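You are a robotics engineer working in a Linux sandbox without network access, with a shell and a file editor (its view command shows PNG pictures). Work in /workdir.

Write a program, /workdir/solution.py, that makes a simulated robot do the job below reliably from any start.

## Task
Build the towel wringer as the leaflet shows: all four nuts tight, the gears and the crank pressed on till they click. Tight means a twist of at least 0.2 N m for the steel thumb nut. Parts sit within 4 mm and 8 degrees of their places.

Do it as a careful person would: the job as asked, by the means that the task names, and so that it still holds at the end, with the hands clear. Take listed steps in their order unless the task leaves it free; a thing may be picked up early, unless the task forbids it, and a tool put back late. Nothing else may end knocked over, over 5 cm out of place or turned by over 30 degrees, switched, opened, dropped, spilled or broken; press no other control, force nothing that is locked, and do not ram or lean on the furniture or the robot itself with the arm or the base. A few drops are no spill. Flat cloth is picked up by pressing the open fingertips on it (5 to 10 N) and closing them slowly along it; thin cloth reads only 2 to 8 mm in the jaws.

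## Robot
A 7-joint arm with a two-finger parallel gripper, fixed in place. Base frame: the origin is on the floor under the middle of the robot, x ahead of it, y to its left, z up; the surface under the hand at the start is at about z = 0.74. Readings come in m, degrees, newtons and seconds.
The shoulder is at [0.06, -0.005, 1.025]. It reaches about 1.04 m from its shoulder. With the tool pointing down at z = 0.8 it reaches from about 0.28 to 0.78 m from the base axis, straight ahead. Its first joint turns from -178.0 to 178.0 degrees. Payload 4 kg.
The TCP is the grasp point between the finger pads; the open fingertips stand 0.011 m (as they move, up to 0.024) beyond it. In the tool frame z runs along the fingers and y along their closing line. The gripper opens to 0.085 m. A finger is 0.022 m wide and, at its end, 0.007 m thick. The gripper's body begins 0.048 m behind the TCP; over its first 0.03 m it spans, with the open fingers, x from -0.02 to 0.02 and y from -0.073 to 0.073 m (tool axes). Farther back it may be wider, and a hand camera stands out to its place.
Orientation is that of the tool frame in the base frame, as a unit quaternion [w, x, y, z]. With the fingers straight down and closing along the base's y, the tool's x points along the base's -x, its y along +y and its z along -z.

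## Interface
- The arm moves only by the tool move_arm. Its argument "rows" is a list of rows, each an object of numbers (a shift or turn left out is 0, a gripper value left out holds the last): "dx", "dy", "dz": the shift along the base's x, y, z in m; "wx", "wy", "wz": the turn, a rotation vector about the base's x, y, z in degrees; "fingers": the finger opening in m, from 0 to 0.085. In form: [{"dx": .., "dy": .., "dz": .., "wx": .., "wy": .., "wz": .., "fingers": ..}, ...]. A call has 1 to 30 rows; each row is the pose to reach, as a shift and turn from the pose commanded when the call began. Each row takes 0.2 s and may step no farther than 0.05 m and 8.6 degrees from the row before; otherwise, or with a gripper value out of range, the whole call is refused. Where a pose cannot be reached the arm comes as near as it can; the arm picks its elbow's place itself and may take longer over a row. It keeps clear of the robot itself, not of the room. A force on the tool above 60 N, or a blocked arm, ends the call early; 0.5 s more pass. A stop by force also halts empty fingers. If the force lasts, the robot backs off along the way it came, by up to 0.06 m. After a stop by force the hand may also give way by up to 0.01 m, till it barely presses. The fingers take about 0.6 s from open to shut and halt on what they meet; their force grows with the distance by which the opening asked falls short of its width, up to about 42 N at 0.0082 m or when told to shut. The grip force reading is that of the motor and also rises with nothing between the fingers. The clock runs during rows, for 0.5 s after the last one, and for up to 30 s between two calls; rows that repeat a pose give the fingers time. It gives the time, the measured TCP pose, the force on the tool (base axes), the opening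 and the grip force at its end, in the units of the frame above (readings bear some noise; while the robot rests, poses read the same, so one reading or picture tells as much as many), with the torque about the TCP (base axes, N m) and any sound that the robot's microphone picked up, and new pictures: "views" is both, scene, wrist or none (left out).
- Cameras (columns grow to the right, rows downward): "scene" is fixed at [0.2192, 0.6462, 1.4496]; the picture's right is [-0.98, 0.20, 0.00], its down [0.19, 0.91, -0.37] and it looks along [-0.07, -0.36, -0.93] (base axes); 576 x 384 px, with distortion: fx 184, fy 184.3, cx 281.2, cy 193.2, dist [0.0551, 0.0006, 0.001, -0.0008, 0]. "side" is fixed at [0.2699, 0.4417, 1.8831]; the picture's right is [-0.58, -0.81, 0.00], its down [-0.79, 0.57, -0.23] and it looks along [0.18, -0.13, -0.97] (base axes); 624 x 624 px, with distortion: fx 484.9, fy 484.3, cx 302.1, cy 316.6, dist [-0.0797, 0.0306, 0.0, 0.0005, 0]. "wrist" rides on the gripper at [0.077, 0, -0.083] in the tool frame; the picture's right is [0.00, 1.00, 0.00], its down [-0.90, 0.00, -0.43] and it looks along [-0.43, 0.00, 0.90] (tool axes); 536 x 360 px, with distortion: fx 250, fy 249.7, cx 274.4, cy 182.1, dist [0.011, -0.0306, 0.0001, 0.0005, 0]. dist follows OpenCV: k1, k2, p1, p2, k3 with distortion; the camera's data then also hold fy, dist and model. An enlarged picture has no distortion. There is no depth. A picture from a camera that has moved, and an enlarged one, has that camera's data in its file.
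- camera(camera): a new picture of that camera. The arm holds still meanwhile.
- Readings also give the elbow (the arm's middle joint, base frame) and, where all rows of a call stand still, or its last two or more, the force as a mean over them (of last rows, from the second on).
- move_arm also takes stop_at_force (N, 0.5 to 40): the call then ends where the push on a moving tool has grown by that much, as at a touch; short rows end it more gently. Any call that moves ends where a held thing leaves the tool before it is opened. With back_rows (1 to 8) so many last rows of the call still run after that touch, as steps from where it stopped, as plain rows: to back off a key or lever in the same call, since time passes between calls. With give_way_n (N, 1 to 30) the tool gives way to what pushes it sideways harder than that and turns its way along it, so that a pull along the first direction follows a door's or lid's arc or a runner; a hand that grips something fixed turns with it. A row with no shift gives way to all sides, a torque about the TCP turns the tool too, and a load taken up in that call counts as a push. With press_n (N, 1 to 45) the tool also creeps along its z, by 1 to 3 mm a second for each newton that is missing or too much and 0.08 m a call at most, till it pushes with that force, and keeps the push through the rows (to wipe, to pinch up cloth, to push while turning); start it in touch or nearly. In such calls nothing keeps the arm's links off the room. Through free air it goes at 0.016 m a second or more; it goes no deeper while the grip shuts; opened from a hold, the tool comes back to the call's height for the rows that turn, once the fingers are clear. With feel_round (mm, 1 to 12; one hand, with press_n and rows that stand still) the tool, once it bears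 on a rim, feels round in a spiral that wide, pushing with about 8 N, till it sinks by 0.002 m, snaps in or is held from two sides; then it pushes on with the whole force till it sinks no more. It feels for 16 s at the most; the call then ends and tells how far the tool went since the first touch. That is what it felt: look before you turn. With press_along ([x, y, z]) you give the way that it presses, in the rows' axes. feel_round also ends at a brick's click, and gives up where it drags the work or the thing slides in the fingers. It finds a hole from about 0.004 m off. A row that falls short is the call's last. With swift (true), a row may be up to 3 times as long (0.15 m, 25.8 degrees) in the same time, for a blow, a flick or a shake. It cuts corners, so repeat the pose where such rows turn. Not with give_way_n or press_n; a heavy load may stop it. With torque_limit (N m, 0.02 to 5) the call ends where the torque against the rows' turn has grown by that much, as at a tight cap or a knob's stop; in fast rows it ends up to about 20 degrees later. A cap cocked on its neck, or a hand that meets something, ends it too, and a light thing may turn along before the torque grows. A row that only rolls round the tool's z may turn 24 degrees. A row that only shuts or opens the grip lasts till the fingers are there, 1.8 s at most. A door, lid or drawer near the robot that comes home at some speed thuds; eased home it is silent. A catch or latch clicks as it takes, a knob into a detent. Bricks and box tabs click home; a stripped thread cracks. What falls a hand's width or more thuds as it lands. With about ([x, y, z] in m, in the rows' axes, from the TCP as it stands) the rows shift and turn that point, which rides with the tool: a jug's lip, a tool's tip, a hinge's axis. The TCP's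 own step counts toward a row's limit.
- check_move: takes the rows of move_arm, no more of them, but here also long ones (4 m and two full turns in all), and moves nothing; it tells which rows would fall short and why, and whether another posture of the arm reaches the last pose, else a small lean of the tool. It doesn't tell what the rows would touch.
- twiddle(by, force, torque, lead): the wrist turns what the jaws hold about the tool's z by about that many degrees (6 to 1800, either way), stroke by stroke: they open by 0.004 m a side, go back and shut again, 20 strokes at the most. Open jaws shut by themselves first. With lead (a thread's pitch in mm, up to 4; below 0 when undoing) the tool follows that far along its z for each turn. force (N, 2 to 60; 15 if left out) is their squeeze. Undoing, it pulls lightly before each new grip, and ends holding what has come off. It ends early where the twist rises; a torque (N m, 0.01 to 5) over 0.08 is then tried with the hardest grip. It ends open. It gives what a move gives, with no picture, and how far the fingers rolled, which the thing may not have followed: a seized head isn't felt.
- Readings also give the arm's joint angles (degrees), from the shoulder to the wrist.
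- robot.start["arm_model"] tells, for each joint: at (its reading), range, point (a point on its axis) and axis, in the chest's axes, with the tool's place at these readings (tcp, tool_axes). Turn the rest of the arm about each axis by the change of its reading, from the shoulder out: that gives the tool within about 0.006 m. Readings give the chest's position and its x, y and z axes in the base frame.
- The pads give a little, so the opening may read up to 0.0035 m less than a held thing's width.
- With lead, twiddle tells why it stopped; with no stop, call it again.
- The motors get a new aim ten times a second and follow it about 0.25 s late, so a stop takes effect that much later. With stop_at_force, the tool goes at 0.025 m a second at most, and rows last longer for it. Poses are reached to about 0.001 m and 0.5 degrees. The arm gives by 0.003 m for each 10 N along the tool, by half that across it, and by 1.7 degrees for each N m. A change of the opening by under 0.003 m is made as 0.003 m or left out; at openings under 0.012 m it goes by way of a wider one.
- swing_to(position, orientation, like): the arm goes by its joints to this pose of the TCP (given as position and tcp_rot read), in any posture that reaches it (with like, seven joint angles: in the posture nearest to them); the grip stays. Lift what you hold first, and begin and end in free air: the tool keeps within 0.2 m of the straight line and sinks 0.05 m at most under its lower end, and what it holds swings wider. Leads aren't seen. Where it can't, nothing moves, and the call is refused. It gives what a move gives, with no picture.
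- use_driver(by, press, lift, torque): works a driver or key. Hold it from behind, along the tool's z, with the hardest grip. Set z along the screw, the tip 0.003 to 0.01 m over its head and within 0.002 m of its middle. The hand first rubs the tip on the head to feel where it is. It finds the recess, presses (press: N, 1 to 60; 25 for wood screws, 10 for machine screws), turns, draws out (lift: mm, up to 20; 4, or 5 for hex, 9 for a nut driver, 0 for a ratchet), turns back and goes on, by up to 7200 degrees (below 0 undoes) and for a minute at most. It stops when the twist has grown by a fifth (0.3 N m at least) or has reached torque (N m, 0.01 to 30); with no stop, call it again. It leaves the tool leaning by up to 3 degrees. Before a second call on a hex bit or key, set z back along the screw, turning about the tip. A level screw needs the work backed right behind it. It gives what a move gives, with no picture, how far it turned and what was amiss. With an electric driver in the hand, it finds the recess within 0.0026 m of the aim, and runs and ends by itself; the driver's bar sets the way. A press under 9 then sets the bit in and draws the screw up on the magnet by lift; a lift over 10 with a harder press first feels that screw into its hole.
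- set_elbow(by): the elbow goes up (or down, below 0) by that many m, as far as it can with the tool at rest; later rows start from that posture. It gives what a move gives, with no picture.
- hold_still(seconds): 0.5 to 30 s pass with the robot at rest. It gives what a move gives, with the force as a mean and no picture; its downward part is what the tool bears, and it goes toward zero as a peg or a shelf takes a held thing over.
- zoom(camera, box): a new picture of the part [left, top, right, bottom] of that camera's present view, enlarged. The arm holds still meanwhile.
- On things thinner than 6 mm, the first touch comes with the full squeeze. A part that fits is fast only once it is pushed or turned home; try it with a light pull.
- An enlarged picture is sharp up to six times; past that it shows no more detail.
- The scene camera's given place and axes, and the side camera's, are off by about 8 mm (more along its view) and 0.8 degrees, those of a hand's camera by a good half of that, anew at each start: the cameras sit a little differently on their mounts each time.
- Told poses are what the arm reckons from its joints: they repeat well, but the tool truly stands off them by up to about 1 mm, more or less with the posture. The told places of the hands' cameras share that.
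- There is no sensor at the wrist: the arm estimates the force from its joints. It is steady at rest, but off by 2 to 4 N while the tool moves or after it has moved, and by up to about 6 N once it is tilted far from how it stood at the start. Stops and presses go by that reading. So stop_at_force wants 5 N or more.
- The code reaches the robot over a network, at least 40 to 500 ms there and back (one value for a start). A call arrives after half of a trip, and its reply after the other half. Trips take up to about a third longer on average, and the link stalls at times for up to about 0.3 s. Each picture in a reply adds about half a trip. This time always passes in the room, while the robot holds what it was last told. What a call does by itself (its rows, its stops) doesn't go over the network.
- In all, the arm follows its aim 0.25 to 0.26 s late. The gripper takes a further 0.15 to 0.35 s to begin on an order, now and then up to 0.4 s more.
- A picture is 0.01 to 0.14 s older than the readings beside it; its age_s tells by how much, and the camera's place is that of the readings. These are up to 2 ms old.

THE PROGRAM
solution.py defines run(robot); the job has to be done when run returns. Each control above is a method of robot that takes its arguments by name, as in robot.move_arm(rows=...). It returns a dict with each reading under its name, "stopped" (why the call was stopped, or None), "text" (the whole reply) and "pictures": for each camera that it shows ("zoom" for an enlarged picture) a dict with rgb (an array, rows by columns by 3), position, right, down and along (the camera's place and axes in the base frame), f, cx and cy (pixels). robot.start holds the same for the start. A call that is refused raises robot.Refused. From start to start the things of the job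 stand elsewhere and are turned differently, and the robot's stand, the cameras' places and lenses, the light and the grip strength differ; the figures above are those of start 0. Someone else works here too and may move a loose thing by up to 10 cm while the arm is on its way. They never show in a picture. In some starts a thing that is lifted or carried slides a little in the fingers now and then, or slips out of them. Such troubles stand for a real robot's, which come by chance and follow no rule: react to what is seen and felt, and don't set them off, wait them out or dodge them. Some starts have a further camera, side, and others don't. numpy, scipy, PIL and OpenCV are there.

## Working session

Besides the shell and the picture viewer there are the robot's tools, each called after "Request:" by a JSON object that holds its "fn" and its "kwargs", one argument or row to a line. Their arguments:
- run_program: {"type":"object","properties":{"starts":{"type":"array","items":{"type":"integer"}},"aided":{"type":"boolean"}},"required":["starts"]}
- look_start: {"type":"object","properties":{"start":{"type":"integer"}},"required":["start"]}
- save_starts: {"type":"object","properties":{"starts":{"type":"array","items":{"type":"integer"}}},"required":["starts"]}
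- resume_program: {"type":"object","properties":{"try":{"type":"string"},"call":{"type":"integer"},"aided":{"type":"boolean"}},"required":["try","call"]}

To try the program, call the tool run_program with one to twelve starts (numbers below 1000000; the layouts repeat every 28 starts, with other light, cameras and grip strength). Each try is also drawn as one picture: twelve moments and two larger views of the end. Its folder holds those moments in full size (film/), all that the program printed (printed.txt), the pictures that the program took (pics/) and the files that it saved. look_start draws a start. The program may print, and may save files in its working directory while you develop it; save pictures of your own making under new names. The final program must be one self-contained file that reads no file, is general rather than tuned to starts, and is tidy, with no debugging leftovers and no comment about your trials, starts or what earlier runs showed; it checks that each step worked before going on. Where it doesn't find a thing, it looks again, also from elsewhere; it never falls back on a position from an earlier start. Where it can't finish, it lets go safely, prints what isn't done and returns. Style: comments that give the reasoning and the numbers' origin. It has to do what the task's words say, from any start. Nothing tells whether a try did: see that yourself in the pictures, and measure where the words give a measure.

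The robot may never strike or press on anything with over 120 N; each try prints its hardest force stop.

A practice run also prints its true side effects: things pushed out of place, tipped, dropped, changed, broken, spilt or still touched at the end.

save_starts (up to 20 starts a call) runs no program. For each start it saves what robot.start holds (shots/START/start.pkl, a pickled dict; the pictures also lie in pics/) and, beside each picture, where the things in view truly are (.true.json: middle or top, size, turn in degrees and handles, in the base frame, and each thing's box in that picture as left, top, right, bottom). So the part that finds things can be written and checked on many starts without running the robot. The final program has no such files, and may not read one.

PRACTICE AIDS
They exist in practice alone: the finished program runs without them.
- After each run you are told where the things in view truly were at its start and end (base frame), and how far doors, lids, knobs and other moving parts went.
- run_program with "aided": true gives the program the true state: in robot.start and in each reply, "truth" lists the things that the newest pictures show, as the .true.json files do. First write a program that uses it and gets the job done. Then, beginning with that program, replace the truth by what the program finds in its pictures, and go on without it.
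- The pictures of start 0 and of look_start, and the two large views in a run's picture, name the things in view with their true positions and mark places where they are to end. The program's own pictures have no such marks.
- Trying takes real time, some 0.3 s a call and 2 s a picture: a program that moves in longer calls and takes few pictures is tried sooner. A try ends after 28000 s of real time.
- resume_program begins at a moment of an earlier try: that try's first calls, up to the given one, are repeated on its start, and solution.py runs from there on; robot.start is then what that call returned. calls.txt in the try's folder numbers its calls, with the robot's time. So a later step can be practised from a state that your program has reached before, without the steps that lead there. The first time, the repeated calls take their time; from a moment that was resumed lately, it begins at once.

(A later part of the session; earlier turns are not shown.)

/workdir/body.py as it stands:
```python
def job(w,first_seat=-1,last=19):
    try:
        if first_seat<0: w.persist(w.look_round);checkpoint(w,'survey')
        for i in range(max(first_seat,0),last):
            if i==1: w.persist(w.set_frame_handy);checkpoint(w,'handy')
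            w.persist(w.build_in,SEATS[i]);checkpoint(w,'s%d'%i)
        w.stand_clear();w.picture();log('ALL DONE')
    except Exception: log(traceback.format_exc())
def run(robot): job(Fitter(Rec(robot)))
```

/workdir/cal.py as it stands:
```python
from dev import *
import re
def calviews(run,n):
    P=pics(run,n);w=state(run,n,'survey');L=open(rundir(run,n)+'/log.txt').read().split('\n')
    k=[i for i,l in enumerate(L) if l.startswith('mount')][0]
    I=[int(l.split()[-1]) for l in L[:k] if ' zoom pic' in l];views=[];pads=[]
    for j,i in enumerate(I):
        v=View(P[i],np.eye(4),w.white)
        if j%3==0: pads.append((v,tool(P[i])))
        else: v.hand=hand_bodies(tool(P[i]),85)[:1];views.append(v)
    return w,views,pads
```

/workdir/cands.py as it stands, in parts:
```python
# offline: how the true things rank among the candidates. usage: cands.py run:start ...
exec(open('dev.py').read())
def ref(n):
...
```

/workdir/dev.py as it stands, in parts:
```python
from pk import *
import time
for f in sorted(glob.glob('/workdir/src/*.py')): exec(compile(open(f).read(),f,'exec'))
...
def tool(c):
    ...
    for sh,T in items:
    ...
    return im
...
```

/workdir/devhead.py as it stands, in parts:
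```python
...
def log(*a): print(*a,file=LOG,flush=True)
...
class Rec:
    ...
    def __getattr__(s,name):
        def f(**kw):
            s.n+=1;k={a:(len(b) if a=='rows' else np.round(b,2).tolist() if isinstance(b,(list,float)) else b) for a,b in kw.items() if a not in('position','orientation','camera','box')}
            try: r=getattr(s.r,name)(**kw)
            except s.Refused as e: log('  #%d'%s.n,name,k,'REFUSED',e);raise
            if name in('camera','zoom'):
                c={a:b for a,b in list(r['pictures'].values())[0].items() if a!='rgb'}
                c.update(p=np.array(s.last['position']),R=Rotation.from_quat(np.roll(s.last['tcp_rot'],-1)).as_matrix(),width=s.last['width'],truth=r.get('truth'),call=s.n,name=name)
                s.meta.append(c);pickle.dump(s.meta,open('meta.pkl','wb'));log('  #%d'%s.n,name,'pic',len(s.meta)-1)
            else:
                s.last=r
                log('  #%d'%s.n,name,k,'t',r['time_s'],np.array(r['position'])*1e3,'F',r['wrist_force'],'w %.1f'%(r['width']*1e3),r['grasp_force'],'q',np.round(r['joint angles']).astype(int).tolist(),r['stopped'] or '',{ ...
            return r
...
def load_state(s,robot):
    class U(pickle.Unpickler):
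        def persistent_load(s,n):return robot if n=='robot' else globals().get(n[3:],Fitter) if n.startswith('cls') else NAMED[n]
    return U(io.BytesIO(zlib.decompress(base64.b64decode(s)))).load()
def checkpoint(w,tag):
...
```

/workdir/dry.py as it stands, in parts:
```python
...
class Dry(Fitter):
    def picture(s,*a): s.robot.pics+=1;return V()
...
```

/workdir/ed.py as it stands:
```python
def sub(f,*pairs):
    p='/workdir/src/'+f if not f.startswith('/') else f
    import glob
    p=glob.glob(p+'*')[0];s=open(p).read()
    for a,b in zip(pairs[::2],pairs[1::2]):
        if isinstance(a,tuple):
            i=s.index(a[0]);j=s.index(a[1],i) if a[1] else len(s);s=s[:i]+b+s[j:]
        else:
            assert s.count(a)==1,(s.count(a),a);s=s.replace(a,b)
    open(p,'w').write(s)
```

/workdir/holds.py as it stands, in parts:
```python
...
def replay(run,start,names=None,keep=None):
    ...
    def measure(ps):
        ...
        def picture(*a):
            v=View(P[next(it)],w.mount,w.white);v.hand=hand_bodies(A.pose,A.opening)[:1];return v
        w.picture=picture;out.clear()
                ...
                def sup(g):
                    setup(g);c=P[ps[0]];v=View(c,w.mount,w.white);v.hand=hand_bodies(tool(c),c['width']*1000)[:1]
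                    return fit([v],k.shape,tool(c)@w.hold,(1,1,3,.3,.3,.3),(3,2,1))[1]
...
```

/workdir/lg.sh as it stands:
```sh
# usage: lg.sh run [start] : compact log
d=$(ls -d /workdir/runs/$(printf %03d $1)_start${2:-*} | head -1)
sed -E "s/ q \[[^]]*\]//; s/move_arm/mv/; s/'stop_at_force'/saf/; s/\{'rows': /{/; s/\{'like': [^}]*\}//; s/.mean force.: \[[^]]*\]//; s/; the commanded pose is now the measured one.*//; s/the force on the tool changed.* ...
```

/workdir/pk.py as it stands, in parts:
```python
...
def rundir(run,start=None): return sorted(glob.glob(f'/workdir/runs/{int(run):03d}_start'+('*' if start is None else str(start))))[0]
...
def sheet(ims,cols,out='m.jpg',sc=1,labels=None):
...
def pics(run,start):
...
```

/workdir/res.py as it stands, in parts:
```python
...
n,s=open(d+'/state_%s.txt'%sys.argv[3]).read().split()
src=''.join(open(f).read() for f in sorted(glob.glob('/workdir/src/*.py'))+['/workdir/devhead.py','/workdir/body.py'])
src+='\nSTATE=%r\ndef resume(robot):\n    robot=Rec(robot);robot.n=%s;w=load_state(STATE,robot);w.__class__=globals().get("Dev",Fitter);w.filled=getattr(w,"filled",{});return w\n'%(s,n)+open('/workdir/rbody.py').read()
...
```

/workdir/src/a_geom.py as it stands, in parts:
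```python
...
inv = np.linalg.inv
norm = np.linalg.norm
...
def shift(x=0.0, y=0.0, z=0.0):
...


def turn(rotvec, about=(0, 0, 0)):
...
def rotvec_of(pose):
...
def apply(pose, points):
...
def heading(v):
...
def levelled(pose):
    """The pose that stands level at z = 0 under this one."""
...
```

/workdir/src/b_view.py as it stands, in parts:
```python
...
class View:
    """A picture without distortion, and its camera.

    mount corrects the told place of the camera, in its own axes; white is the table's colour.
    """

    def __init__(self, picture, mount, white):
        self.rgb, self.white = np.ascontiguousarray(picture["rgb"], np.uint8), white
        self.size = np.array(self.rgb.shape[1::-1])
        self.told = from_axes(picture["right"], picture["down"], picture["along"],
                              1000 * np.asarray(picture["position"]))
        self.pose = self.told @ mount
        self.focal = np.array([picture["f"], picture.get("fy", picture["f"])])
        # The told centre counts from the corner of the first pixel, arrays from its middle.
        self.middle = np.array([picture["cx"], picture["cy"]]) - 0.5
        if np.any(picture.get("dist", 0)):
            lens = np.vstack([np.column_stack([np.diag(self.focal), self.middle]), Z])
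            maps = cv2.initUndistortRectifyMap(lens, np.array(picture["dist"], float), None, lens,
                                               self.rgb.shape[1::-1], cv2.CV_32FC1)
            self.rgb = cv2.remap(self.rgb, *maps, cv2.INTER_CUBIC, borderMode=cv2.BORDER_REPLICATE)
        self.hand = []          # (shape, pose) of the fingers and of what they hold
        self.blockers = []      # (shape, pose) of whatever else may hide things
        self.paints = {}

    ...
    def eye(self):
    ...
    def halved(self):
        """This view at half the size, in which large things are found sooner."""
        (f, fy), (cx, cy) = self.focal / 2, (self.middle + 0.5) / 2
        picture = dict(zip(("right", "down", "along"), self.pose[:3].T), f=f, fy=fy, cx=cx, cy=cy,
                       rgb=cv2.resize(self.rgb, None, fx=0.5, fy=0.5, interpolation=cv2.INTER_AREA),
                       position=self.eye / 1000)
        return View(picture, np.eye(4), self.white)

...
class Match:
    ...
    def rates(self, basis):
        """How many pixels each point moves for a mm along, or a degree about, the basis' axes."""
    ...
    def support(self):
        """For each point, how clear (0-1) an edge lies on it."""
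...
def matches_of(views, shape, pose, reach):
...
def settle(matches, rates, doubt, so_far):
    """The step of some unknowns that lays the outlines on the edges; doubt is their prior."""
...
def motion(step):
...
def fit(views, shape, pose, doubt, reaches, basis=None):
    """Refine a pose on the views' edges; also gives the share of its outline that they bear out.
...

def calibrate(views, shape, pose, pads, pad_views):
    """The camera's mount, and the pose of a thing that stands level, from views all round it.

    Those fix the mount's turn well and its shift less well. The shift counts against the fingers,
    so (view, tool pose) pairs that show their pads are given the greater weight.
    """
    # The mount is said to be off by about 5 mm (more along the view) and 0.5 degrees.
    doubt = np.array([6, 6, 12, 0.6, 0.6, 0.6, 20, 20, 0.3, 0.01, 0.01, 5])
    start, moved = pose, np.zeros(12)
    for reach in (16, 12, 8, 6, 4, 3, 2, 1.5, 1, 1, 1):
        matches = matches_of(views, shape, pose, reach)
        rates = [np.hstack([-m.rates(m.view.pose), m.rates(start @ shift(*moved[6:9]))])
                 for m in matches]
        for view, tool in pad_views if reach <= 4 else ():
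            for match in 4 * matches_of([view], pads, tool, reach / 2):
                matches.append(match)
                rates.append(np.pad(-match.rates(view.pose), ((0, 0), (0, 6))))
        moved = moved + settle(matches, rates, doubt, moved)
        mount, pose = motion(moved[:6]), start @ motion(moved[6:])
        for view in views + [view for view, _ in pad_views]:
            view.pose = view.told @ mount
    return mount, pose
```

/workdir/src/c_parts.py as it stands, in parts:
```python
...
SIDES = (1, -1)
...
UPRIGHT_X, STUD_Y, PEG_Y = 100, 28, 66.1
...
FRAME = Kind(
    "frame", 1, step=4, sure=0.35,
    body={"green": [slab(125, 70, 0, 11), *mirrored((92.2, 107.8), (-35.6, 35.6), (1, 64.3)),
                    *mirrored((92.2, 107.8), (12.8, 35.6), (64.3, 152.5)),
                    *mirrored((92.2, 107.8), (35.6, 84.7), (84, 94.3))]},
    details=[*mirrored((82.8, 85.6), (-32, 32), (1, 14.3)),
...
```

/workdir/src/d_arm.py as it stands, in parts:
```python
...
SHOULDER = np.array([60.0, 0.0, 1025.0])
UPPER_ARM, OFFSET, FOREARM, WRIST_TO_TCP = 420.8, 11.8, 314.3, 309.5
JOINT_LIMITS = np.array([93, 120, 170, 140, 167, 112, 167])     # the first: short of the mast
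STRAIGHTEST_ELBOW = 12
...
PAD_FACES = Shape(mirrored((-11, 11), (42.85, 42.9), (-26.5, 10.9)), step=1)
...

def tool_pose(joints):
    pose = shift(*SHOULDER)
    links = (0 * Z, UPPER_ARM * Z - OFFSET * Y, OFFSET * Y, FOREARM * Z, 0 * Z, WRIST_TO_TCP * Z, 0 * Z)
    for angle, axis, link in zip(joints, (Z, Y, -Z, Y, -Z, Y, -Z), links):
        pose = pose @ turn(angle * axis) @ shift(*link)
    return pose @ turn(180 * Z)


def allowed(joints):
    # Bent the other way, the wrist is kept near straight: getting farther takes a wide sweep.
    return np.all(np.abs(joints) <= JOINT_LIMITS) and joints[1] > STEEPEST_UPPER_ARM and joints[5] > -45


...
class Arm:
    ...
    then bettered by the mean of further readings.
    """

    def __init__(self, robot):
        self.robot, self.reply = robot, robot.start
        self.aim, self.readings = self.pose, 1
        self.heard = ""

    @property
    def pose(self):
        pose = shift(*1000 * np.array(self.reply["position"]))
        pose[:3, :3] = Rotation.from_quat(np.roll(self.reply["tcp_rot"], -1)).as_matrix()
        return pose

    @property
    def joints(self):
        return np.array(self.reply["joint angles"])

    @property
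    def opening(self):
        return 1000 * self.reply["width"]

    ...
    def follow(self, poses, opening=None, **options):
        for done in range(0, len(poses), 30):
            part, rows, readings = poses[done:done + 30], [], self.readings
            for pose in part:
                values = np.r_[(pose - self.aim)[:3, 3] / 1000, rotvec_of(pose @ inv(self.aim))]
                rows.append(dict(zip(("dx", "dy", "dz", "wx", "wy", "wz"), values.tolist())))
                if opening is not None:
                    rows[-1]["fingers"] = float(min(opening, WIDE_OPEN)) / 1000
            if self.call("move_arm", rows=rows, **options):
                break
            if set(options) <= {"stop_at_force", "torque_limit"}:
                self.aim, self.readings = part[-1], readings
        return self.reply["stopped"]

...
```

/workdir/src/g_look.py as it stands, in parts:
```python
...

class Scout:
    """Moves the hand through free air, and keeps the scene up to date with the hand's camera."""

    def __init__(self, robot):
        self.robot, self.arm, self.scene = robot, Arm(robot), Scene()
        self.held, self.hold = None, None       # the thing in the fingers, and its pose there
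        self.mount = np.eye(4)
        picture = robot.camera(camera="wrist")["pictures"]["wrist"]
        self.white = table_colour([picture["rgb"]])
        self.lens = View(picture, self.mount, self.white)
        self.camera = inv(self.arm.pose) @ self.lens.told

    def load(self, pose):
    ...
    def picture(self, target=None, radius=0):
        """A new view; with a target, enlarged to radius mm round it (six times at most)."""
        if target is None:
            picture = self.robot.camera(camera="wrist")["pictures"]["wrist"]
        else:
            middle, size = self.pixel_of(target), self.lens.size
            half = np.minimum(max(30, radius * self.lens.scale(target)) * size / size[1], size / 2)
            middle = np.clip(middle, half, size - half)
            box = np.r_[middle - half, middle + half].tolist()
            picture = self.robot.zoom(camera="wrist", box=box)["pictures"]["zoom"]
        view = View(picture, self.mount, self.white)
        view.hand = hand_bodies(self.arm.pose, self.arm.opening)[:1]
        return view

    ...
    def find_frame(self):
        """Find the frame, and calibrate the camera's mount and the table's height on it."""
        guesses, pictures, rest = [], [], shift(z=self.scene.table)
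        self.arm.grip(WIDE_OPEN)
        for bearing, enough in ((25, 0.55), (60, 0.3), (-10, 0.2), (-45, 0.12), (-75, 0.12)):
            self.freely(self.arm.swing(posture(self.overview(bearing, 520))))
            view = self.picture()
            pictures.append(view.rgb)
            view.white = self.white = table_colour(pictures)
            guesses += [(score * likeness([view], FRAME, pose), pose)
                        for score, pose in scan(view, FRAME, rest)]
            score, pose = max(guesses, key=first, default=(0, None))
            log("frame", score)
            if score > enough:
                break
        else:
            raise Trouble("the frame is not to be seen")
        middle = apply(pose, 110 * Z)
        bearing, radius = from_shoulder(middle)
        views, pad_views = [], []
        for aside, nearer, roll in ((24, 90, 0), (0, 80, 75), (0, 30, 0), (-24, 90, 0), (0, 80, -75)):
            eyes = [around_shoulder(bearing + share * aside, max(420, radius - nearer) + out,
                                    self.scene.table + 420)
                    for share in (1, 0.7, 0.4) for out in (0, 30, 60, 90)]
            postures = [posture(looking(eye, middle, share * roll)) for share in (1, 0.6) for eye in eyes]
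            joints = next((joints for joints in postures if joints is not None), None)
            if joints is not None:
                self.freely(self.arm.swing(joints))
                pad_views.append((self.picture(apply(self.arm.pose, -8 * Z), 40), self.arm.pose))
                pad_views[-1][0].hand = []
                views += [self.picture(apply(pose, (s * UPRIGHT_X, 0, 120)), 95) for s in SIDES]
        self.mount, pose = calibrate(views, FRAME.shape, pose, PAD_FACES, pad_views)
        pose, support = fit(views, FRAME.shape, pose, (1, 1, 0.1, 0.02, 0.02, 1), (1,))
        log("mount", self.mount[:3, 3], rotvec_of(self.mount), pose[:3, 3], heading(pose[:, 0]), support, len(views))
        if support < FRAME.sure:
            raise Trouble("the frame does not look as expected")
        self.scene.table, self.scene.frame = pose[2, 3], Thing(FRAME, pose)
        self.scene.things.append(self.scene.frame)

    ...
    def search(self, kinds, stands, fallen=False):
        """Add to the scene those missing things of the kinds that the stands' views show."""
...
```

```bash
cd /workdir && cat > t.py <<'E'
exec(open('cal.py').read().replace('from dev import *',"exec(open('dev.py').read())"))
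LINKS=(0 * Z, UPPER_ARM * Z - OFFSET * Y, OFFSET * Y, FOREARM * Z, 0 * Z, WRIST_TO_TCP * Z, 0 * Z)
AX=(Z, Y, -Z, Y, -Z, Y, -Z)
def frames(q):
    pose=shift(*SHOULDER);F=[]
    for a,ax,l in zip(q,AX,LINKS):
        F.append(pose);pose=pose@turn(a*ax)@shift(*l)
    return F
def calib(views, Q, shape, start, pads, pad_views,moved,reaches):
    doubt = np.array([6, 6, 12, 0.6, 0.6, 0.6, 20, 20, .3, 0.01, 0.01, 5]+[.1]*7)
    def place():
        mount, pose = motion(moved[:6]), start @ motion(moved[6:12])
        for view,q in zip(views,Q): view.pose = tool_pose(q+moved[12:19])@inv(tool_pose(q))@view.told @ mount
        for view,_ in pad_views: view.pose=view.told@mount
        return pose
    pose=place()
    for reach in reaches:
        matches = matches_of(views, shape, pose, reach);rates=[]
        for m in matches:
            q=Q[views.index(m.view)]
            J=np.column_stack([-m.rates(F)[:,3:]@ax for F,ax in zip(frames(q),AX)])
            rates.append(np.column_stack([-m.rates(m.view.pose), m.rates(start @ shift(*moved[6:9])),J]))
        for view, tool in pad_views:
            for m in 4 * matches_of([view], pads, tool, reach / 2):
                matches.append(m)
                rates.append(np.pad(-m.rates(view.pose), ((0, 0), (0, 13))))
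        moved = moved + settle(matches, rates, doubt, moved)
        pose=place()
    return moved,fit(views,shape,pose,(1,)*6,())[1],np.mean([fit([v],pads,T,(1,)*6,())[1] for v,T in pad_views] or [0])
for run,n in [(32,k) for k in (66,76,68,52,54,56,57,60,61,63,64,71)]+[(31,33),(31,30),(30,6)]:
    w,views,pads=calviews(run,n)
    L=open(rundir(run,n)+'/log.txt').read().split('\n');Q=[]
    for l in L:
        if l.startswith('mount'):break
        m=re.search(r' q (\[[^]]*\])',l)
        if m:q=np.array(eval(m[1]),float)
        if ' zoom pic' in l:Q.append(q)
    Q=[q for j,q in enumerate(Q) if j%3]
    P=pics(run,n);tr=[t for t in P[4]['truth'] if 'frame' in t['name']][0]
    print(n,tr['centre'],tr['yaw'],'old',w.mount[:3,3],rotvec_of(w.mount))
    p0=shift(z=740)@levelled(w.scene.frame.pose)
    m0,s,_=calib(views,Q,FRAME.shape,p0,PAD_FACES,[],np.zeros(19),(16,12,8,6,4,3,2,1.5))
    print('   free',m0[:6],'%.3f'%s,m0[13:]);seen=[]
    for d in (0*X,*1.5*np.eye(3),*-1.5*np.eye(3)):
        m,s,ps=calib(views,Q,FRAME.shape,p0,PAD_FACES,pads,m0+np.r_[d,np.zeros(16)],(4,3,2,1.5,1,1))
        if all(norm((m-o)[:6])>.3 for o in seen):
            seen.append(m);p=p0@motion(m[6:12]);print('  ',d,m[:6],'%.3f %.3f'%(s,ps),p[:3,3],'%.2f'%heading(p[:,0]),m[13:])
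E
python t.py
```

```text
66 [0.585, 0.282, 0.841] -1.0 old [-1.26 -5.38 -4.18] [ 0.  -0.4 -0.3]
   free [-1.41 -7.66 -4.79 -0.34 -0.38  0.41] 0.516 [-0.09  0.13 -0.04 -0.12  0.04  0.01]
   [0. 0. 0.] [-0.54 -7.53 -4.62 -0.33 -0.51  0.6 ] 0.511 0.552 [585.34 280.89 739.92] 179.19 [-0.1   0.16 -0.05 -0.12  0.04  0.07]
76 [0.36, 0.544, 0.841] -45.0 old [-0.58 -0.31  3.36] [-0.27 -0.18 -0.17]
   free [-0.78  0.12  3.8  -0.23 -0.17 -0.2 ] 0.584 [ 0.   -0.02 -0.1  -0.07  0.11 -0.02]
   [0. 0. 0.] [-0.44 -0.36  3.38 -0.31 -0.25 -0.16] 0.576 0.625 [360.13 544.25 740.11] 135.11 [-0.01 -0.   -0.08 -0.07  0.1   0.06]
68 [0.335, 0.549, 0.841] -130.0 old [-1.88  1.19  3.18] [-0.07 -0.4   0.06]
   free [-1.59  1.49  3.2   0.02 -0.45  0.04] 0.566 [ 0.06 -0.01 -0.   -0.07 -0.07 -0.02]
   [0. 0. 0.] [-1.87  1.26  3.16 -0.02 -0.41  0.04] 0.565 0.552 [333.92 549.44 739.95] 50.31 [ 0.06 -0.01 -0.01 -0.07 -0.07 -0.02]
52 [0.618, 0.221, 0.841] 4.0 old [-1.96 -1.4  -6.4 ] [ 0.11 -0.2  -0.02]
   free [-1.9  -0.91 -5.48  0.18 -0.22 -0.07] 0.593 [-0.04  0.05 -0.   -0.02  0.02 -0.  ]
   [0. 0. 0.] [-1.93 -1.43 -6.4   0.09 -0.21 -0.01] 0.583 0.576 [617.1  219.95 740.16] 4.48 [ 0.01  0.04 -0.03 -0.02  0.04  0.02]
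54 [0.503, 0.093, 0.841] -92.0 old [-3.15  3.54  6.15] [0.03 0.24 0.15]
   free [-3.02  3.85  6.66  0.09  0.23  0.14] 0.608 [-0.04  0.01 -0.03 -0.05  0.04 -0.01]
   [0. 0. 0.] [-3.19  3.55  6.15  0.03  0.26  0.14] 0.603 0.613 [502.75  91.9  740.22] 87.70 [-0.07  0.01  0.03 -0.05  0.01 -0.04]
56 [0.519, 0.271, 0.841] -86.0 old [ 4.34 -2.74 -0.49] [ 0.29 -0.75 -0.13]
   free [ 3.73 -1.84  0.18  0.43 -0.64 -0.11] 0.588 [-0.04  0.03 -0.02  0.02  0.05  0.  ]
   [0. 0. 0.] [ 4.38 -2.76 -0.48  0.28 -0.76 -0.11] 0.572 0.639 [518.69 269.99 740.27] 93.98 [-0.1   0.05  0.09  0.02 -0.    0.06]
57 [0.653, 0.197, 0.841] -100.0 old [-2.27 -0.34  0.64] [-0.16 -0.3  -0.19]
   free [-2.42  0.01  1.06 -0.1  -0.27 -0.07] 0.598 [ 0.01  0.08 -0.03 -0.03  0.01 -0.  ]
   [0. 0. 0.] [-2.27 -0.35  0.65 -0.17 -0.3  -0.19] 0.592 0.639 [652.89 196.83 740.09] 80.46 [ 0.01  0.08 -0.01 -0.03 -0.   -0.02]
60 [0.655, -0.26, 0.841] 28.0 old [ 2.62 -1.01  0.75] [ 0.24 -0.12  0.29]
   free [ 2.56 -0.81  1.65  0.28 -0.11  0.23] 0.615 [ 0.    0.   -0.1  -0.02  0.03  0.01]
   [0. 0. 0.] [ 2.68 -1.02  0.76  0.23 -0.15  0.3 ] 0.604 0.650 [ 654.97 -259.86  740.19] 28.27 [ 0.02  0.   -0.07 -0.02  0.04  0.07]
61 [0.397, 0.479, 0.841] -75.0 old [-5.49  0.07 -1.52] [-0.41 -0.64  0.44]
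   free [-4.74 -0.05 -0.63 -0.41 -0.72  0.58] 0.609 [-0.03 -0.03 -0.    0.02  0.01 -0.04]
   [0. 0. 0.] [-5.66  0.07 -1.51 -0.41 -0.57  0.41] 0.596 0.612 [396.73 478.82 740.19] 104.65 [-0.   -0.09  0.02  0.02  0.02 -0.13]
63 [0.618, 0.182, 0.841] 138.0 old [ 4.76 -3.15 -6.45] [ 0.04  0.02 -0.11]
   free [ 4.9  -3.03 -5.7   0.08 -0.   -0.2 ] 0.544 [ 0.01  0.05 -0.06 -0.04  0.   -0.02]
   [0. 0. 0.] [ 4.77 -3.13 -6.43  0.05  0.01 -0.12] 0.542 0.562 [617.78 182.11 740.11] 138.14 [ 0.02  0.04 -0.02 -0.04 -0.    0.01]
64 [0.583, 0.232, 0.841] -90.0 old [ 1.5  -2.27  1.31] [-0.14  0.16 -0.21]
   free [ 1.5  -1.62  1.54 -0.05  0.16 -0.18] 0.556 [-0.06  0.01  0.02  0.    0.    0.03]
   [0. 0. 0.] [ 1.61 -2.26  1.3  -0.14  0.13 -0.17] 0.551 0.567 [582.5  231.34 740.21] 90.43 [-0.09  0.02  0.05 -0.   -0.01  0.08]
71 [0.346, 0.431, 0.841] -45.0 old [-0.69  2.85 -6.62] [0.78 0.11 1.23]
   free [-0.69  2.22 -5.94  0.72  0.1   0.81] 0.620 [-0.04 -0.   -0.09 -0.04 -0.02 -0.03]
   [0. 0. 0.] [-0.7   2.45 -6.73  0.73  0.09  1.06] 0.616 0.551 [345.54 431.07 740.4 ] 134.92 [-0.04  0.   -0.04 -0.04 -0.02  0.04]
   [1.5 0.  0. ] [-0.8   2.13 -6.84  0.68  0.11  0.89] 0.614 0.572 [345.5  431.06 740.47] 135.04 [-0.06  0.   -0.02 -0.04 -0.03 -0.01]
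   [-1.5 -0.  -0. ] [-0.86  1.75 -6.95  0.62  0.12  0.7 ] 0.608 0.586 [345.41 431.06 740.51] 135.21 [-0.07 -0.01 -0.01 -0.04 -0.05 -0.03]
33 [0.397, 0.479, 0.841] -75.0 old [ 3.85  1.31 -0.85] [0.26 0.12 0.29]
   free [3.84 0.74 0.04 0.21 0.14 0.28] 0.550 [-0.06  0.   -0.07  0.09  0.    0.01]
   [0. 0. 0.] [ 3.78  1.33 -0.86  0.27  0.16  0.29] 0.545 0.583 [397.7  479.22 740.04] 104.58 [-0.02  0.02 -0.05  0.08  0.03 -0.01]
30 [0.301, 0.555, 0.841] -45.0 old [0.85 2.4  1.97] [-0.18  0.11  0.69]
   free [ 1.09  1.21  2.26 -0.34  0.04  0.09] 0.590 [ 0.05 -0.04 -0.09 -0.03 -0.03 -0.02]
   [0. 0. 0.] [ 1.04  2.42  1.98 -0.16  0.02  0.73] 0.566 0.550 [301.11 554.42 740.01] 134.12 [ 0.06 -0.02 -0.07 -0.02 -0.03  0.14]
   [1.5 0.  0. ] [ 0.71  0.64  1.57 -0.44  0.07 -0.03] 0.582 0.623 [300.54 554.82 740.27] 134.79 [ 0.07 -0.06 -0.09 -0.05 -0.02  0.03]
6 [0.374, 0.548, 0.841] -136.0 old [ 6.81  0.21 -2.55] [-0.03 -0.48  0.26]
   free [ 7.44  0.24 -2.66 -0.07 -0.57  0.27] 0.601 [ 0.02 -0.02  0.04  0.06  0.06 -0.05]
   [0. 0. 0.] [ 6.79  0.13 -2.54 -0.09 -0.47  0.26] 0.595 0.633 [375.56 547.4  740.03] 43.57 [ 0.01 -0.05  0.05  0.06  0.05 -0.08]
```

```bash
cd /workdir && python - <<'E'
from ed import *
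sub('b_',
'''    mount corrects the told place of the camera, in its own axes; white is the table's colour.
    """

    def __init__(self, picture, mount, white):
''','''    white is the table's colour. The told place of the camera is corrected by mount in its own
    axes, and by error, which comes from the arm's joints, in the room's.
    """

    def __init__(self, picture, white, mount=np.eye(4), error=np.eye(4)):
''',
'self.pose = self.told @ mount\n        self.focal','self.pose = error @ self.told @ mount\n        self.focal',
'View(picture, np.eye(4), self.white)','View(picture, self.white)',
('\n\ndef calibrate',None),'')
sub('d_',
('def tool_pose','def allowed'),'''def chain(joints):
    """The pose before each joint, and last the tool's."""
    poses = [shift(*SHOULDER)]
    for angle, axis, link in zip(joints, JOINT_AXES, LINKS):
        poses.append(poses[-1] @ turn(angle * axis) @ shift(*link))
    return poses[:-1] + [poses[-1] @ turn(180 * Z)]


def tool_pose(joints):
    return chain(joints)[-1]


def pose_error(joints, offsets):
    """What takes a told pose to the true one, where the joints stand offsets beyond their readings."""
    return tool_pose(joints + offsets) @ inv(tool_pose(joints))


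''',
'JOINT_LIMITS = np','''LINKS = (0 * Z, UPPER_ARM * Z - OFFSET * Y, OFFSET * Y, FOREARM * Z, 0 * Z, WRIST_TO_TCP * Z, 0 * Z)
JOINT_AXES = (Z, Y, -Z, Y, -Z, Y, -Z)
JOINT_LIMITS = np''',
'''        self.robot, self.reply = robot, robot.start
''','''        self.robot, self.reply = robot, robot.start
        self.offsets = np.zeros(7)      # by how much the joints truly stand beyond their readings
''',
'''    @property
    def pose(self):''','''    @property
    def error(self):
        return pose_error(self.joints, self.offsets)

    @property
    def pose(self):''',
'''as_matrix()
        return pose
''','''as_matrix()
        return self.error @ pose
''',
'''            part, rows, readings = poses[done:done + 30], [], self.readings
            for pose in part:
                values = np.r_[(pose - self.aim)[:3, 3] / 1000, rotvec_of(pose @ inv(self.aim))]
''','''            start, *part = inv(self.error) @ [self.aim, *poses[done:done + 30]]     # as told
            rows, readings = [], self.readings
            for pose in part:
                values = np.r_[(pose - start)[:3, 3] / 1000, rotvec_of(pose @ inv(start))]
''',
'self.aim, self.readings = part[-1], readings','self.aim, self.readings = self.error @ part[-1], readings')
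sub('g_',
'''class Scout:''','''def calibrate(pose, sights, pad_sights):
    """The camera's mount, the frame's pose and the joints' offsets, from views round the frame.

    sights are (view of the frame, joint angles); they fix the mount's shift to about 1 mm. That
    shift counts against the fingers, so pad_sights, (view of their pads, told tool pose), then get
    the greater weight.
    """
    # The mount is said to be off by about 5 mm (more along the view) and 0.5 degrees, and the
    # tool by up to 1 mm, which is 0.1 degrees at a joint.
    doubt = np.array([6, 6, 12, 0.6, 0.6, 0.6, 20, 20, 0.3, 0.01, 0.01, 5] + 7 * [0.1])

    def unpack(unknowns):
        mount, offsets = motion(unknowns[:6]), unknowns[12:]
        for view, joints in sights:
            view.pose = pose_error(joints, offsets) @ view.told @ mount
        for view, _ in pad_sights:
            view.pose = view.told @ mount
        return mount, pose @ motion(unknowns[6:12]), offsets

    def refine(unknowns, reaches, pads):
        for reach in reaches:
            frame, matches, rates = unpack(unknowns)[1], [], []
            for view, joints in sights:
                for match in matches_of([view], FRAME.shape, frame, reach):
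                    matches.append(match)
                    rates.append(np.column_stack(
                        [-match.rates(view.pose), match.rates(pose @ shift(*unknowns[6:9]))]
                        + [-match.rates(at)[:, 3:] @ axis
                           for at, axis in zip(chain(joints), JOINT_AXES)]))
            for view, tool in pads:
                for match in 4 * matches_of([view], PAD_FACES, tool, reach / 2):
                    matches.append(match)
                    rates.append(np.pad(-match.rates(view.pose), ((0, 0), (0, 13))))
            unknowns = unknowns + settle(matches, rates, doubt, unknowns)
        return sum(match.support().mean() for match in matches), unknowns

    _, rough = refine(np.zeros(19), (16, 12, 8, 6, 4, 3, 2, 1.5), [])
    # The pads have several edges close together, so they are fitted from several sides.
    return unpack(max((refine(rough + np.pad(nudge, (0, 16)), (3, 2, 1.5, 1, 1, 1), pad_sights)
                       for nudge in 1.5 * np.array([0 * X, X, -X, Y, -Y])), key=first)[1])


class Scout:''',
'self.lens = View(picture, self.mount, self.white)','self.lens = View(picture, self.white)',
'view = View(picture, self.mount, self.white)','view = View(picture, self.white, self.mount, self.arm.error)',
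"calibrate the camera's mount and the table's height on it","calibrate the camera, the joints and the table's height on it",
'''        guesses, pictures, rest = [], [], shift(z=self.scene.table)
''','''        guesses, pictures, rest = [], [], shift(z=self.scene.table)
''',
'views, pad_views = [], []','sights, pad_sights = [], []',
('                pad_views.append(','        pose, support = fit(views, FRAME.shape, pose, (1, 1, 0.1'),
'''                pads = self.picture(apply(self.arm.pose, -8 * Z), 40)
                pads.hand = []
                pad_sights.append((pads, inv(self.arm.error) @ self.arm.pose))
                sights += [(self.picture(apply(pose, (s * UPRIGHT_X, 0, 120)), 95), self.arm.joints)
                           for s in SIDES]
        self.mount, pose, self.arm.offsets = calibrate(pose, sights, pad_sights)
        self.arm.aim, views = self.arm.pose, list(map(first, sights))
''',
'support, len(views))','support, len(views), self.arm.offsets)')
E
sed -i 's/View(P\[next(it)\],w.mount,w.white)/View(P[next(it)],w.white,w.mount)/; s/View(c,w.mount,w.white)/View(c,w.white,w.mount)/' holds.py; sed -i 's/View(P\[i\],np.eye(4),w.white)/View(P[i],w.white)/' cal.py; grep -n 'View(' *.py | grep -v solution | cut -c1-170
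sed -i "s/c.update(p=np.array(s.last\['position'\])/c.update(q=np.array(s.last['joint angles']),p=np.array(s.last['position'])/" devhead.py
grep -n 'no longer' runs/032_start57/log.txt | head -3; cat dry.py
```

```text
cal.py:8:        v=View(P[i],w.white)
cands.py:12:        v=View(P[i]|{'rgb':P[i]['rgb']},w.mount,w.white);v.hand=hand_bodies(tool(P[i]),85)[:1];views.append(v)
fitparts.py:41:v=View(load(5,37),se3(m5[:6]));a,b=v.on_level([[931-536,1291-1071],[765-536,1229-1071]],750);print(a,b)
holds.py:12:            v=View(P[next(it)],w.white,w.mount);v.hand=hand_bodies(A.pose,A.opening)[:1];return v
holds.py:29:                    setup(g);c=P[ps[0]];v=View(c,w.white,w.mount);v.hand=hand_bodies(tool(c),c['width']*1000)[:1]
691:TROUBLE it was no longer where it had been seen
706:TROUBLE it was no longer where it had been seen
726:TROUBLE it was no longer where it had been seen
# offline dry run: python dry.py START... ; kinematic fake robot, vision stubbed
exec(open('/workdir/dev.py').read())
import traceback
OUT=[]
def log(*a): OUT.append(' '.join(str(x) for x in a))
REAL=np.array([[-175,175],[-126,126],[-175,175],[2,145],[-175,175],[-117,117],[-175,175]],float)
def ik(q,T):
    q=q.copy()
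    for it in range(25):
        P=tool_pose(q);e=np.r_[(T-P)[:3,3]/5,rotvec_of(T@inv(P))]
        if norm(e)<.01:break
        pose=shift(*SHOULDER);J=[]
        for a,ax,l in zip(q,(Z,Y,-Z,Y,-Z,Y,-Z),(0,UPPER_ARM,0,FOREARM,0,WRIST_TO_TCP,0)):
            d=pose[:3,:3]@ax;J.append(np.r_[np.radians(np.cross(d,P[:3,3]-pose[:3,3]))/5,d]);pose=pose@turn(a*ax)@shift(z=l)
        J=np.array(J).T
        for _ in range(2):
            dq=J.T@np.linalg.solve(J@J.T+1e-3*np.eye(6),e)
            out=(q+dq<REAL[:,0])&(q<=REAL[:,0])|(q+dq>REAL[:,1])&(q>=REAL[:,1])
            if not out.any():break
            J[:,out]=0
        q=np.clip(q+dq*min(1,15/np.abs(dq).max()),*REAL.T)
    return q,norm(e)
class Fake:
    class Refused(Exception):pass
    def __init__(s,w): s.w=w;s.q,_=ik(w.arm.joints,w.arm.aim);s.T=w.arm.aim;s.width=w.arm.opening;s.n=0;s.t=0;s.pics=0;s.t0=0
    def reply(s,stopped=None,**k):
        s.n+=1;s.t+=.8
        return dict(position=(s.T[:3,3]/1000).tolist(),tcp_rot=np.roll(Rotation.from_matrix(s.T[:3,:3]).as_quat(),1).tolist(),width=s.width/1000,stopped=stopped,wrist_force=[0,0,0],torque=[0,0,0],**{'joint angles':s.q.tolist()},**k)
    def check(s,Ts,what):
        w=s.w;sc=w.scene;b=sc.bounds;sc.bounds=None
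        skip=[w.held]+sc.of(BOARD)*('draw_near' in [f.name for f in traceback.extract_stack()])+[t for t in sc.things if t.kind is NUT and norm(t.centre-Ts[-1][:3,3])<25]+[sc.frame]*(abs(s.width-72)<.1)
        r=min(sc.room(hand_bodies(T,s.width),*skip,enough=1) for T in Ts);sc.bounds=b
        if r<0.2: log('!! hand touches %.1f'%r,what,[f.name for f in traceback.extract_stack()[-9:-3]])
    def move_arm(s,rows,**k):
        T0=s.T;Ts=[];prev=T0
        for r in rows:
            T=shift(*[1000*r[a] for a in('dx','dy','dz')])@turn([r[a] for a in('wx','wy','wz')],T0[:3,3])@T0
            d=rotvec_of(inv(prev)@T)
            if norm((T-prev)[:3,3])>50 or (norm(d)>8.6 and not(norm(d[:2])<.5 and norm(d)<=24)): raise s.Refused('long row')
            q,e=ik(s.q,T);prev=T
            if np.abs(q-s.q).max()>45: log('!! joint jump',s.q.round(),q.round())
            s.q=q
            if e>.3:
                s.T=tool_pose(q);log('!! short',q.round(),[f.name for f in traceback.extract_stack()[-9:-3]]);return s.reply('short')
            s.T=T;Ts.append(T)
            if 'fingers' in r:
                s.width=1000*r['fingers']
                if s.width==0:
                    s.width=72 if 'slide_frame' in [f.name for f in traceback.extract_stack()] else s.w.want
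        if rows[-1].get('fingers',1)>0: s.check(Ts,'rows')
        return s.reply(heard='snap' if 'press_n' in k else '')
    def swing_to(s,position,orientation,like):
        like=np.array(like);s.check([tool_pose(q) for q in np.linspace(s.q,like,12)],'swing')
        s.q=like;s.T=tool_pose(like);return s.reply()
    def twiddle(s,**k): return s.reply('tight')
class V:
    def __init__(s): s.hand=[];s.eye=np.zeros(3)
def fit(views,shape,pose,*a,**k):
    return pose,.6
def matches_of(*a):return []
def scan(*a):return []
def likeness(*a):return 1
class Dry(Fitter):
    def picture(s,*a): s.robot.pics+=1;return V()
    def take(s,plan): s.want=plan.grasp.width;return super().take(plan)
    def survey(s,*a,**k): log('!! survey')
def checkpoint(w,tag): log('==',tag,w.robot.n,'cpu %.0f'%(time.time()-w.t0));w.states[tag]=dump_state_(w)
def dump_state_(w):
    st=w.states;w.states=None;c=w.__class__;w.__class__=Fitter
    try: return dump_state(w)
    finally: w.states=st;w.__class__=c
def make(w):
    w.__class__=Dry;w.arm.readings=1;w.arm.heard=''
    if not isinstance(getattr(w.scene,'bounds',None),ConvexHull): w.scene.fence()
    for k,v in DEFAULTS.items():
        if not hasattr(w,k): setattr(w,k,v)
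    w.robot=w.arm.robot=Fake(w);w.t0=time.time();w.states={};w.filled=w.filled or {};return w
DEFAULTS={'filled':None}
def surveyed(n): return make(state(12 if n==26 else 26 if n<5 else 27 if n<16 else 28,n,'survey'))
def at(n,tag): return make(load_state(pickle.load(open('/workdir/dry/%d.pkl'%n,'rb'))[tag],None))
exec(open('/workdir/body.py').read());exec(open('/workdir/top.py').read())
if sys.argv[0].endswith('dry.py'):
    os.makedirs('/workdir/dry',exist_ok=True)
    for n in map(int,sys.argv[1:]):
        OUT.clear();w=surveyed(n);job(w,0)
        open('/workdir/dry/%d.txt'%n,'w').write('\n'.join(OUT));pickle.dump(w.states,open('/workdir/dry/%d.pkl'%n,'wb'))
        last='';print('#### start',n,'calls',w.robot.n,'pics',w.robot.pics,'cpu %.0f'%(time.time()-w.t0),'stopovers',sum(l.startswith('stopover') for l in OUT),'vias',sum(l.startswith('route 2') for l in OUT),'ALL DONE' in OUT[-1]);seen=set()
        for l in OUT:
            if l.startswith('=='):last=l.split()[1]
            if l.startswith(('!!','TROUBLE','NOT','slide')) and (last,l[:14]) not in seen: print('  after',last,l[:170]);seen.add((last,l[:14]))
            if l.startswith('Traceback') and 'Trouble:' not in l: print(l[-700:])
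        sys.stdout.flush()
```

```bash
cd /workdir && sed -i "s/View(P\[i\]|{'rgb':P\[i\]\['rgb'\]},w.mount,w.white)/View(P[i]|{'rgb':P[i]['rgb']},w.white,w.mount)/" cands.py && python - <<'E'
s=open('/workdir/devhead.py').read()
s=s.replace("    return U(io.BytesIO(zlib.decompress(base64.b64decode(s)))).load()","    w=U(io.BytesIO(zlib.decompress(base64.b64decode(s)))).load()\n    if not hasattr(w.arm,'offsets'):w.arm.offsets=np.zeros(7)\n    return w")
open('/workdir/devhead.py','w').write(s)
E
W=150 sh lg.sh 32 57 | sed -n 672,707p; W=150 sh lg.sh 32 54 | sed -n '/checkpoint survey/,$p' | head -70; cat cands.py
```

```text
 #400 mv {6} t 851.3 [584.9 219.1 960.2] F [-0.3, 1.2, -0.8] w 30.8 0.0 
 #401 swing_to t 853.4 [504.5 118.2 960.4] F [1.2, -0.2, 0.7] w 30.8 0.0 
 #402 mv {10, saf: 15} t 859.4 [504.4 117.6 828.9] F [0.5, -0.1, 1.2] w 30.8 0.0 
 #403 zoom pic 145
close_up spring [505.62 118.28 740.09] [1.21 0.52 0. ] [-0. -0. 0.] 0.53 0.24
 #404 mv {3, saf: 15} t 861.1 [504.6 117.5 808.8] F [1.7, -1.3, 1.0] w 30.8 0.0 
 #405 mv {10, saf: 7} t 863.7 [506.1 117.7 774.1] F [0.7, 0.0, -0.1] w 30.8 0.0 
feel [ -0. 0. -35.] left -0.1
 #406 zoom pic 146
close_up spring [505.62 118.28 740.09] [0. 0. 0.] [-0. 0. -0.] 0.00 0.30
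 #407 mv {5, saf: 15} t 866.8 [506.3 118.1 829.4] F [1.0, 0.2, -1.4] w 30.8 0.0 
 #408 mv {20, saf: 15} t 878.5 [ 481.9 213.7 1083.6] F [0.5, -0.1, -1.0] w 30.8 0.1 
 #409 mv {1} t 880.0 [ 482. 213.6 1083.5] F [0.4, 0.0, -0.8] w 85.1 0.1 {}
 #410 camera pic 147
 #411 mv {7} t 882.1 [ 529.3 56.2 1083.4] F [0.9, 0.1, 0.5] w 85.1 0.0 
 #412 camera pic 148
candidate spring 0.48 [504.7 117.7 753.09]
 #413 zoom pic 149
close_up spring [504.85 117.72 740.09] [ 0.15 0.02 -0. ] [ 0. 0. -0.] 0.71 0.75
TROUBLE it was no longer where it had been seen
take spring 1.0 [504.85 117.72 753.09] [ 0. 0. 34.25] [ 0. 0. -1.] 14.0 0
 #414 mv {1} t 885.7 [ 529.3 56.2 1083.5] F [0.8, 0.3, 0.4] w 31.5 0.0 {}
 #415 mv {19, saf: 15} t 897.0 [504.8 118. 829.1] F [0.7, 0.3, 1.8] w 31.5 0.0 
 #416 zoom pic 150
close_up spring [507.91 115.67 740.09] [ 3.07 -2.05 -0. ] [ 0. 0. -0.] 0.30 0.30
 #417 mv {2, saf: 15} t 898.1 [504.8 117.9 829.5] F [0.7, 0.4, 1.8] w 31.5 0.1 
 #418 mv {20, saf: 15} t 909.8 [ 481.2 213. 1084.1] F [-0.6, 0.3, 0.1] w 31.5 0.0 
 #419 mv {1} t 911.5 [ 481.3 213. 1083.9] F [-0.6, 0.3, 0.2] w 84.9 0.1 {}
 #420 camera pic 151
 #421 mv {7} t 913.6 [ 529.2 56. 1083.4] F [-0.7, 1.1, -0.5] w 84.9 0.1 
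 #422 camera pic 152
candidate spring 0.46 [504.9 117.43 752.09]
 #423 zoom pic 153
close_up spring [504.59 117.8 739.09] [-0.3 0.37 -0. ] [ 0. 0. -0.] 0.72 0.75
TROUBLE it was no longer where it had been seen
take spring 1.0 [504.59 117.8 752.09] [ 0. 0. 34.25] [ 0. 0. -1.] 14.0 0
== checkpoint survey call 80 real 701
take drip pan 1.9 [351.71 92.02 750.31] [ 8.74 0. 28.21] [ 0.34 0. -0.94] 14.0 0
 #81 mv {1} t 190.6 [ 459.1 -251.8 1083.7] F [0.6, 0.4, 0.8] w 68.0 0.0 {}
route 1 343.58700078817355
 #82 swing_to t 198.1 [351.9 102.3 959.7] F [-0.5, -0.5, 1.5] w 68.3 0.1 
 #83 mv {11, saf: 15} t 204.5 [351.1 101.9 819.8] F [-0.3, 0.4, 0.3] w 68.3 0.1 
 #84 zoom pic 52
close_up drip pan [351.71 93.41 739.81] [0. 1.39 0. ] [ 0. -0. 0.09] 0.42 0.98
 #85 mv {3, saf: 15} t 206.3 [350.4 96.6 801.5] F [0.5, -0.3, 1.1] w 68.3 0.0 
 #86 mv {10, saf: 7} t 208.9 [351.1 84.2 768. ] F [-0.8, -0.6, 0.7] w 68.0 0.2 
feel [ 0.57 -11.96 -32.89] left -0.4
 #87 zoom pic 53
close_up drip pan [351.89 93.29 739.81] [ 0.18 -0.12 0. ] [ 0. -0. 0.12] 0.36 0.98
 #88 mv {1} t 210.9 [351.3 84.6 768.3] F [-0.1, -0.8, 0.6] w 55.1 36.5 {}
gripped drip pan 55.1 [-0.03 -1.03 0.29]
 #89 mv {5, saf: 20} t 212.5 [351.5 84.8 776.3] F [1.1, -0.6, 1.6] w 55.1 36.2 
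feel [0. 0. 8.] left -0.1
 #90 mv {3, saf: 15} t 214.5 [351.3 84.5 805.7] F [-0.2, 0.5, 0.8] w 55.1 36.4 
 #91 camera pic 54
 #92 zoom pic 55
hold [-0.1 -0.1 0. ] [ 0.2 0.4 -0.1] 0.37 [ 0.3 -0.7 2.3] [ 0.3 1.2 -0. ] 0.44 
route 1 100.00000000000011
 #93 mv {3} t 218.0 [351.9 85. 839.9] F [0.1, 0.5, 0.3] w 55.1 36.6 
 #94 swing_to REFUSED it found no way there; nothing moved
 #95 mv {30} t 224.9 [317. 88.8 828.2] F [0.9, -0.9, -1.4] w 55.1 36.7 
 #96 mv {30} t 231.6 [311.8 103.2 826.8] F [-0.7, 0.3, -1.7] w 55.1 37.5 
 #97 mv {30} t 238.2 [334.4 108.6 834.7] F [-0.2, 1.1, -2.1] w 55.1 36.0 
 #98 mv {17} t 242.1 [352.9 101.6 839.7] F [0.6, 0.1, -0.8] w 55.1 37.3 
 #99 mv {12, saf: 15} t 247.9 [482.9 101.1 816.9] F [0.4, 1.1, -1.6] w 43.9 0.0 stopped in row 10: the held thing left the tool
 #100 mv {4} t 249.3 [468.8 101. 819.4] F [1.4, -1.2, -1.4] w 0.0 29.9 
TROUBLE a move through free air ended early (stopped in row 10: the held thing left the tool
 #101 mv {1} t 250.1 [468.8 101. 819.2] F [1.6, -1.2, -1.6] w 0.0 29.4 {}
 #102 mv {1} t 251.7 [468.8 101.1 819.2] F [1.5, -1.2, -1.5] w 62.9 0.0 {}
route 1 100.0
 #103 mv {4} t 253.2 [418.5 100.9 839.2] F [1.6, 0.6, 0.9] w 62.9 0.0 
 #104 swing_to t 258.0 [418.2 101.6 839.6] F [1.4, -0.2, -0.7] w 62.9 0.1 
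 #105 swing_to t 264.7 [ 481.2 194.3 1085.2] F [1.0, -1.1, -0.9] w 62.9 0.0 
 #106 mv {1} t 265.9 [ 480.6 193.7 1085.6] F [0.6, -1.8, -1.3] w 85.3 0.1 {}
 #107 camera pic 56
 #108 mv {7} t 268.0 [ 522.2 37.3 1085.6] F [0.2, -0.6, -0.7] w 85.3 0.1 
 #109 camera pic 57
candidate drip pan 0.41 [133.42 240.38 750.31]
 #110 mv {7} t 289.9 [ 480.3 193.9 1085.7] F [0.3, 0.1, 0.5] w 85.3 0.0 
 #111 zoom pic 58
close_up drip pan [132.7 239.62 760.81] [-0.73 -0.75 0. ] [ 0. -0. 0.15] 0.23 0.94
candidate drip pan 0.33 [192.62 205.9 766.81]
 #112 zoom pic 59
close_up drip pan [195.13 217.62 766.81] [ 2.45 1.23 -0. ] [-0. 0. 0.08] 0.29 0.94
candidate drip pan 0.33 [254.84 143.94 750.31]
 #113 zoom pic 60
close_up drip pan [254.58 143.49 760.81] [-0.26 -0.45 0. ] [-0. 0. 1.19] 0.10 0.95
candidate drip pan 0.33 [254.8 144.03 750.31]
 #114 zoom pic 61
close_up drip pan [255.64 144.85 760.81] [ 0.84 0.82 -0. ] [ 0. 0. -0.09] 0.12 0.93
candidate drip pan 0.32 [585.68 113.52 766.81]
 #115 mv {7} t 293.0 [ 522.5 36.6 1085.8] F [-0.7, 1.2, 0.9] w 85.3 0.2 
 #116 zoom pic 62
close_up drip pan [574.75 114.12 766.81] [-0.44 0.23 -0. ] [-0. 0. 1.07] 0.27 0.74
candidate drip pan 0.32 [584.7 88.93 766.81]
 #117 zoom pic 63
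close_up drip pan [573.76 89.64 766.81] [-0.45 0.34 0. ] [ 0. -0. 0.99] 0.26 0.73
candidate drip pan 0.31 [255.96 394.22 750.31]
 #118 mv {7} t 295.5 [ 479.7 193.9 1085.5] F [2.2, -1.7, 0.1] w 85.3 0.1 
 #119 zoom pic 64
close_up drip pan [256.13 392.95 760.81] [ 0.17 -1.27 -0. ] [-0. 0. -0.] 0.13 0.99
candidate drip pan 0.31 [255.92 394.79 750.31]
 #120 zoom pic 65
close_up drip pan [256.05 393.32 760.81] [ 0.13 -1.47 -0. ] [-0. 0. -0.02] 0.13 0.98
candidate drip pan 0.30 [583.97 67.7 766.81]
 #121 zoom pic 66
# offline: how the true things rank among the candidates. usage: cands.py run:start ...
exec(open('dev.py').read())
def ref(n):
    n%=28;return state(12 if n==26 else 26 if n<5 else 27 if n<16 else 28,n,'survey')
def setup(run,n):
    w=state(run,n,'survey');r=ref(n);P=pics(run,n)
    z=[i for i,p in enumerate(P) if p['name']=='zoom'][0];w.white=table_colour([p['rgb'] for p in P[1:z]])
    k=[i for i,p in enumerate(P) if p['name']=='camera' and i>z][0];ids=[]
    while P[k]['name']=='camera': ids.append(k);k+=1
    views=[]
    for i in ids:
        v=View(P[i]|{'rgb':P[i]['rgb']},w.white,w.mount);v.hand=hand_bodies(tool(P[i]),85)[:1];views.append(v)
    for t in r.scene.things: t.pose=shift(z=w.scene.table-r.scene.table)@t.pose
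    return w,r,views
def test(run,n,only=None):
    w,r,views=setup(run,n);known=[w.scene.frame];out=[]
    for kind in KINDS[1:]:
        T=r.scene.of(kind)
        if not only or any(o in kind.name for o in only):
            for v in views: v.blockers=[(t.kind.shape,t.pose) for t in known]
            C=candidates(views,kind,[shift(z=w.scene.table)@x for x in kind.laid])
            def near(p,t,lim): return norm(apply(p,kind.shape.centre)-t.centre)<lim
            lim=40 if kind in SHAFT_ENDS else 20 if kind.shape.radius>100 else 8
            tr=[max([s for s,p in C if near(p,t,lim) and (kind in SHAFT_ENDS or not kind.period or min(norm(rotvec_of(l@inv(p))) for l in likes(kind,t.pose))<12)],default=0) for t in T]
            fa=[s for s,p in C if not any(near(p,t,max(30,lim)) for t in T)]
            out.append('%s %.2f/%.2f(%d)%s'%(kind.name.split()[-1][:4],min(tr),max(fa,default=0),sum(s>.15 for s in fa),'!!' if min(tr)<.2 else '!' if min(tr)<max(fa,default=0) else ''))
        known+=T
    print(run,n,' '.join(out),flush=True)
if sys.argv[0].endswith('cands.py'):
    for a in sys.argv[1:]: test(*map(int,a.split(':')),only=os.environ.get('K','').split(',') if os.environ.get('K') else None)
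```

```bash
cd /workdir && cat > t.py <<'E'
exec(open('dev.py').read())
import re
P=pics(32,54);ims=[P[56]['rgb'],P[57]['rgb']]
for n in (52,56,57,60,61,63,64,66,68,71):
    P=pics(32,n);L=open(rundir(32,n)+'/log.txt').read().split('\n');best=None
    for i,l in enumerate(L):
        if l.startswith('== check'):break
        if l.startswith('close_up drip'):
            s=float(l.split()[-2])
            if not best or s>best[0]: best=s,int(L[i-1].split()[-1])
    ims.append(P[best[1]]['rgb']);print(n,best)
sheet(ims,4,sc=.8)
E
python t.py
```

```text
52 (0.45, 44)
56 (0.51, 44)
57 (0.48, 44)
60 (0.44, 45)
61 (0.44, 45)
63 (0.44, 54)
64 (0.45, 53)
66 (0.52, 56)
68 (0.46, 44)
71 (0.53, 44)
```

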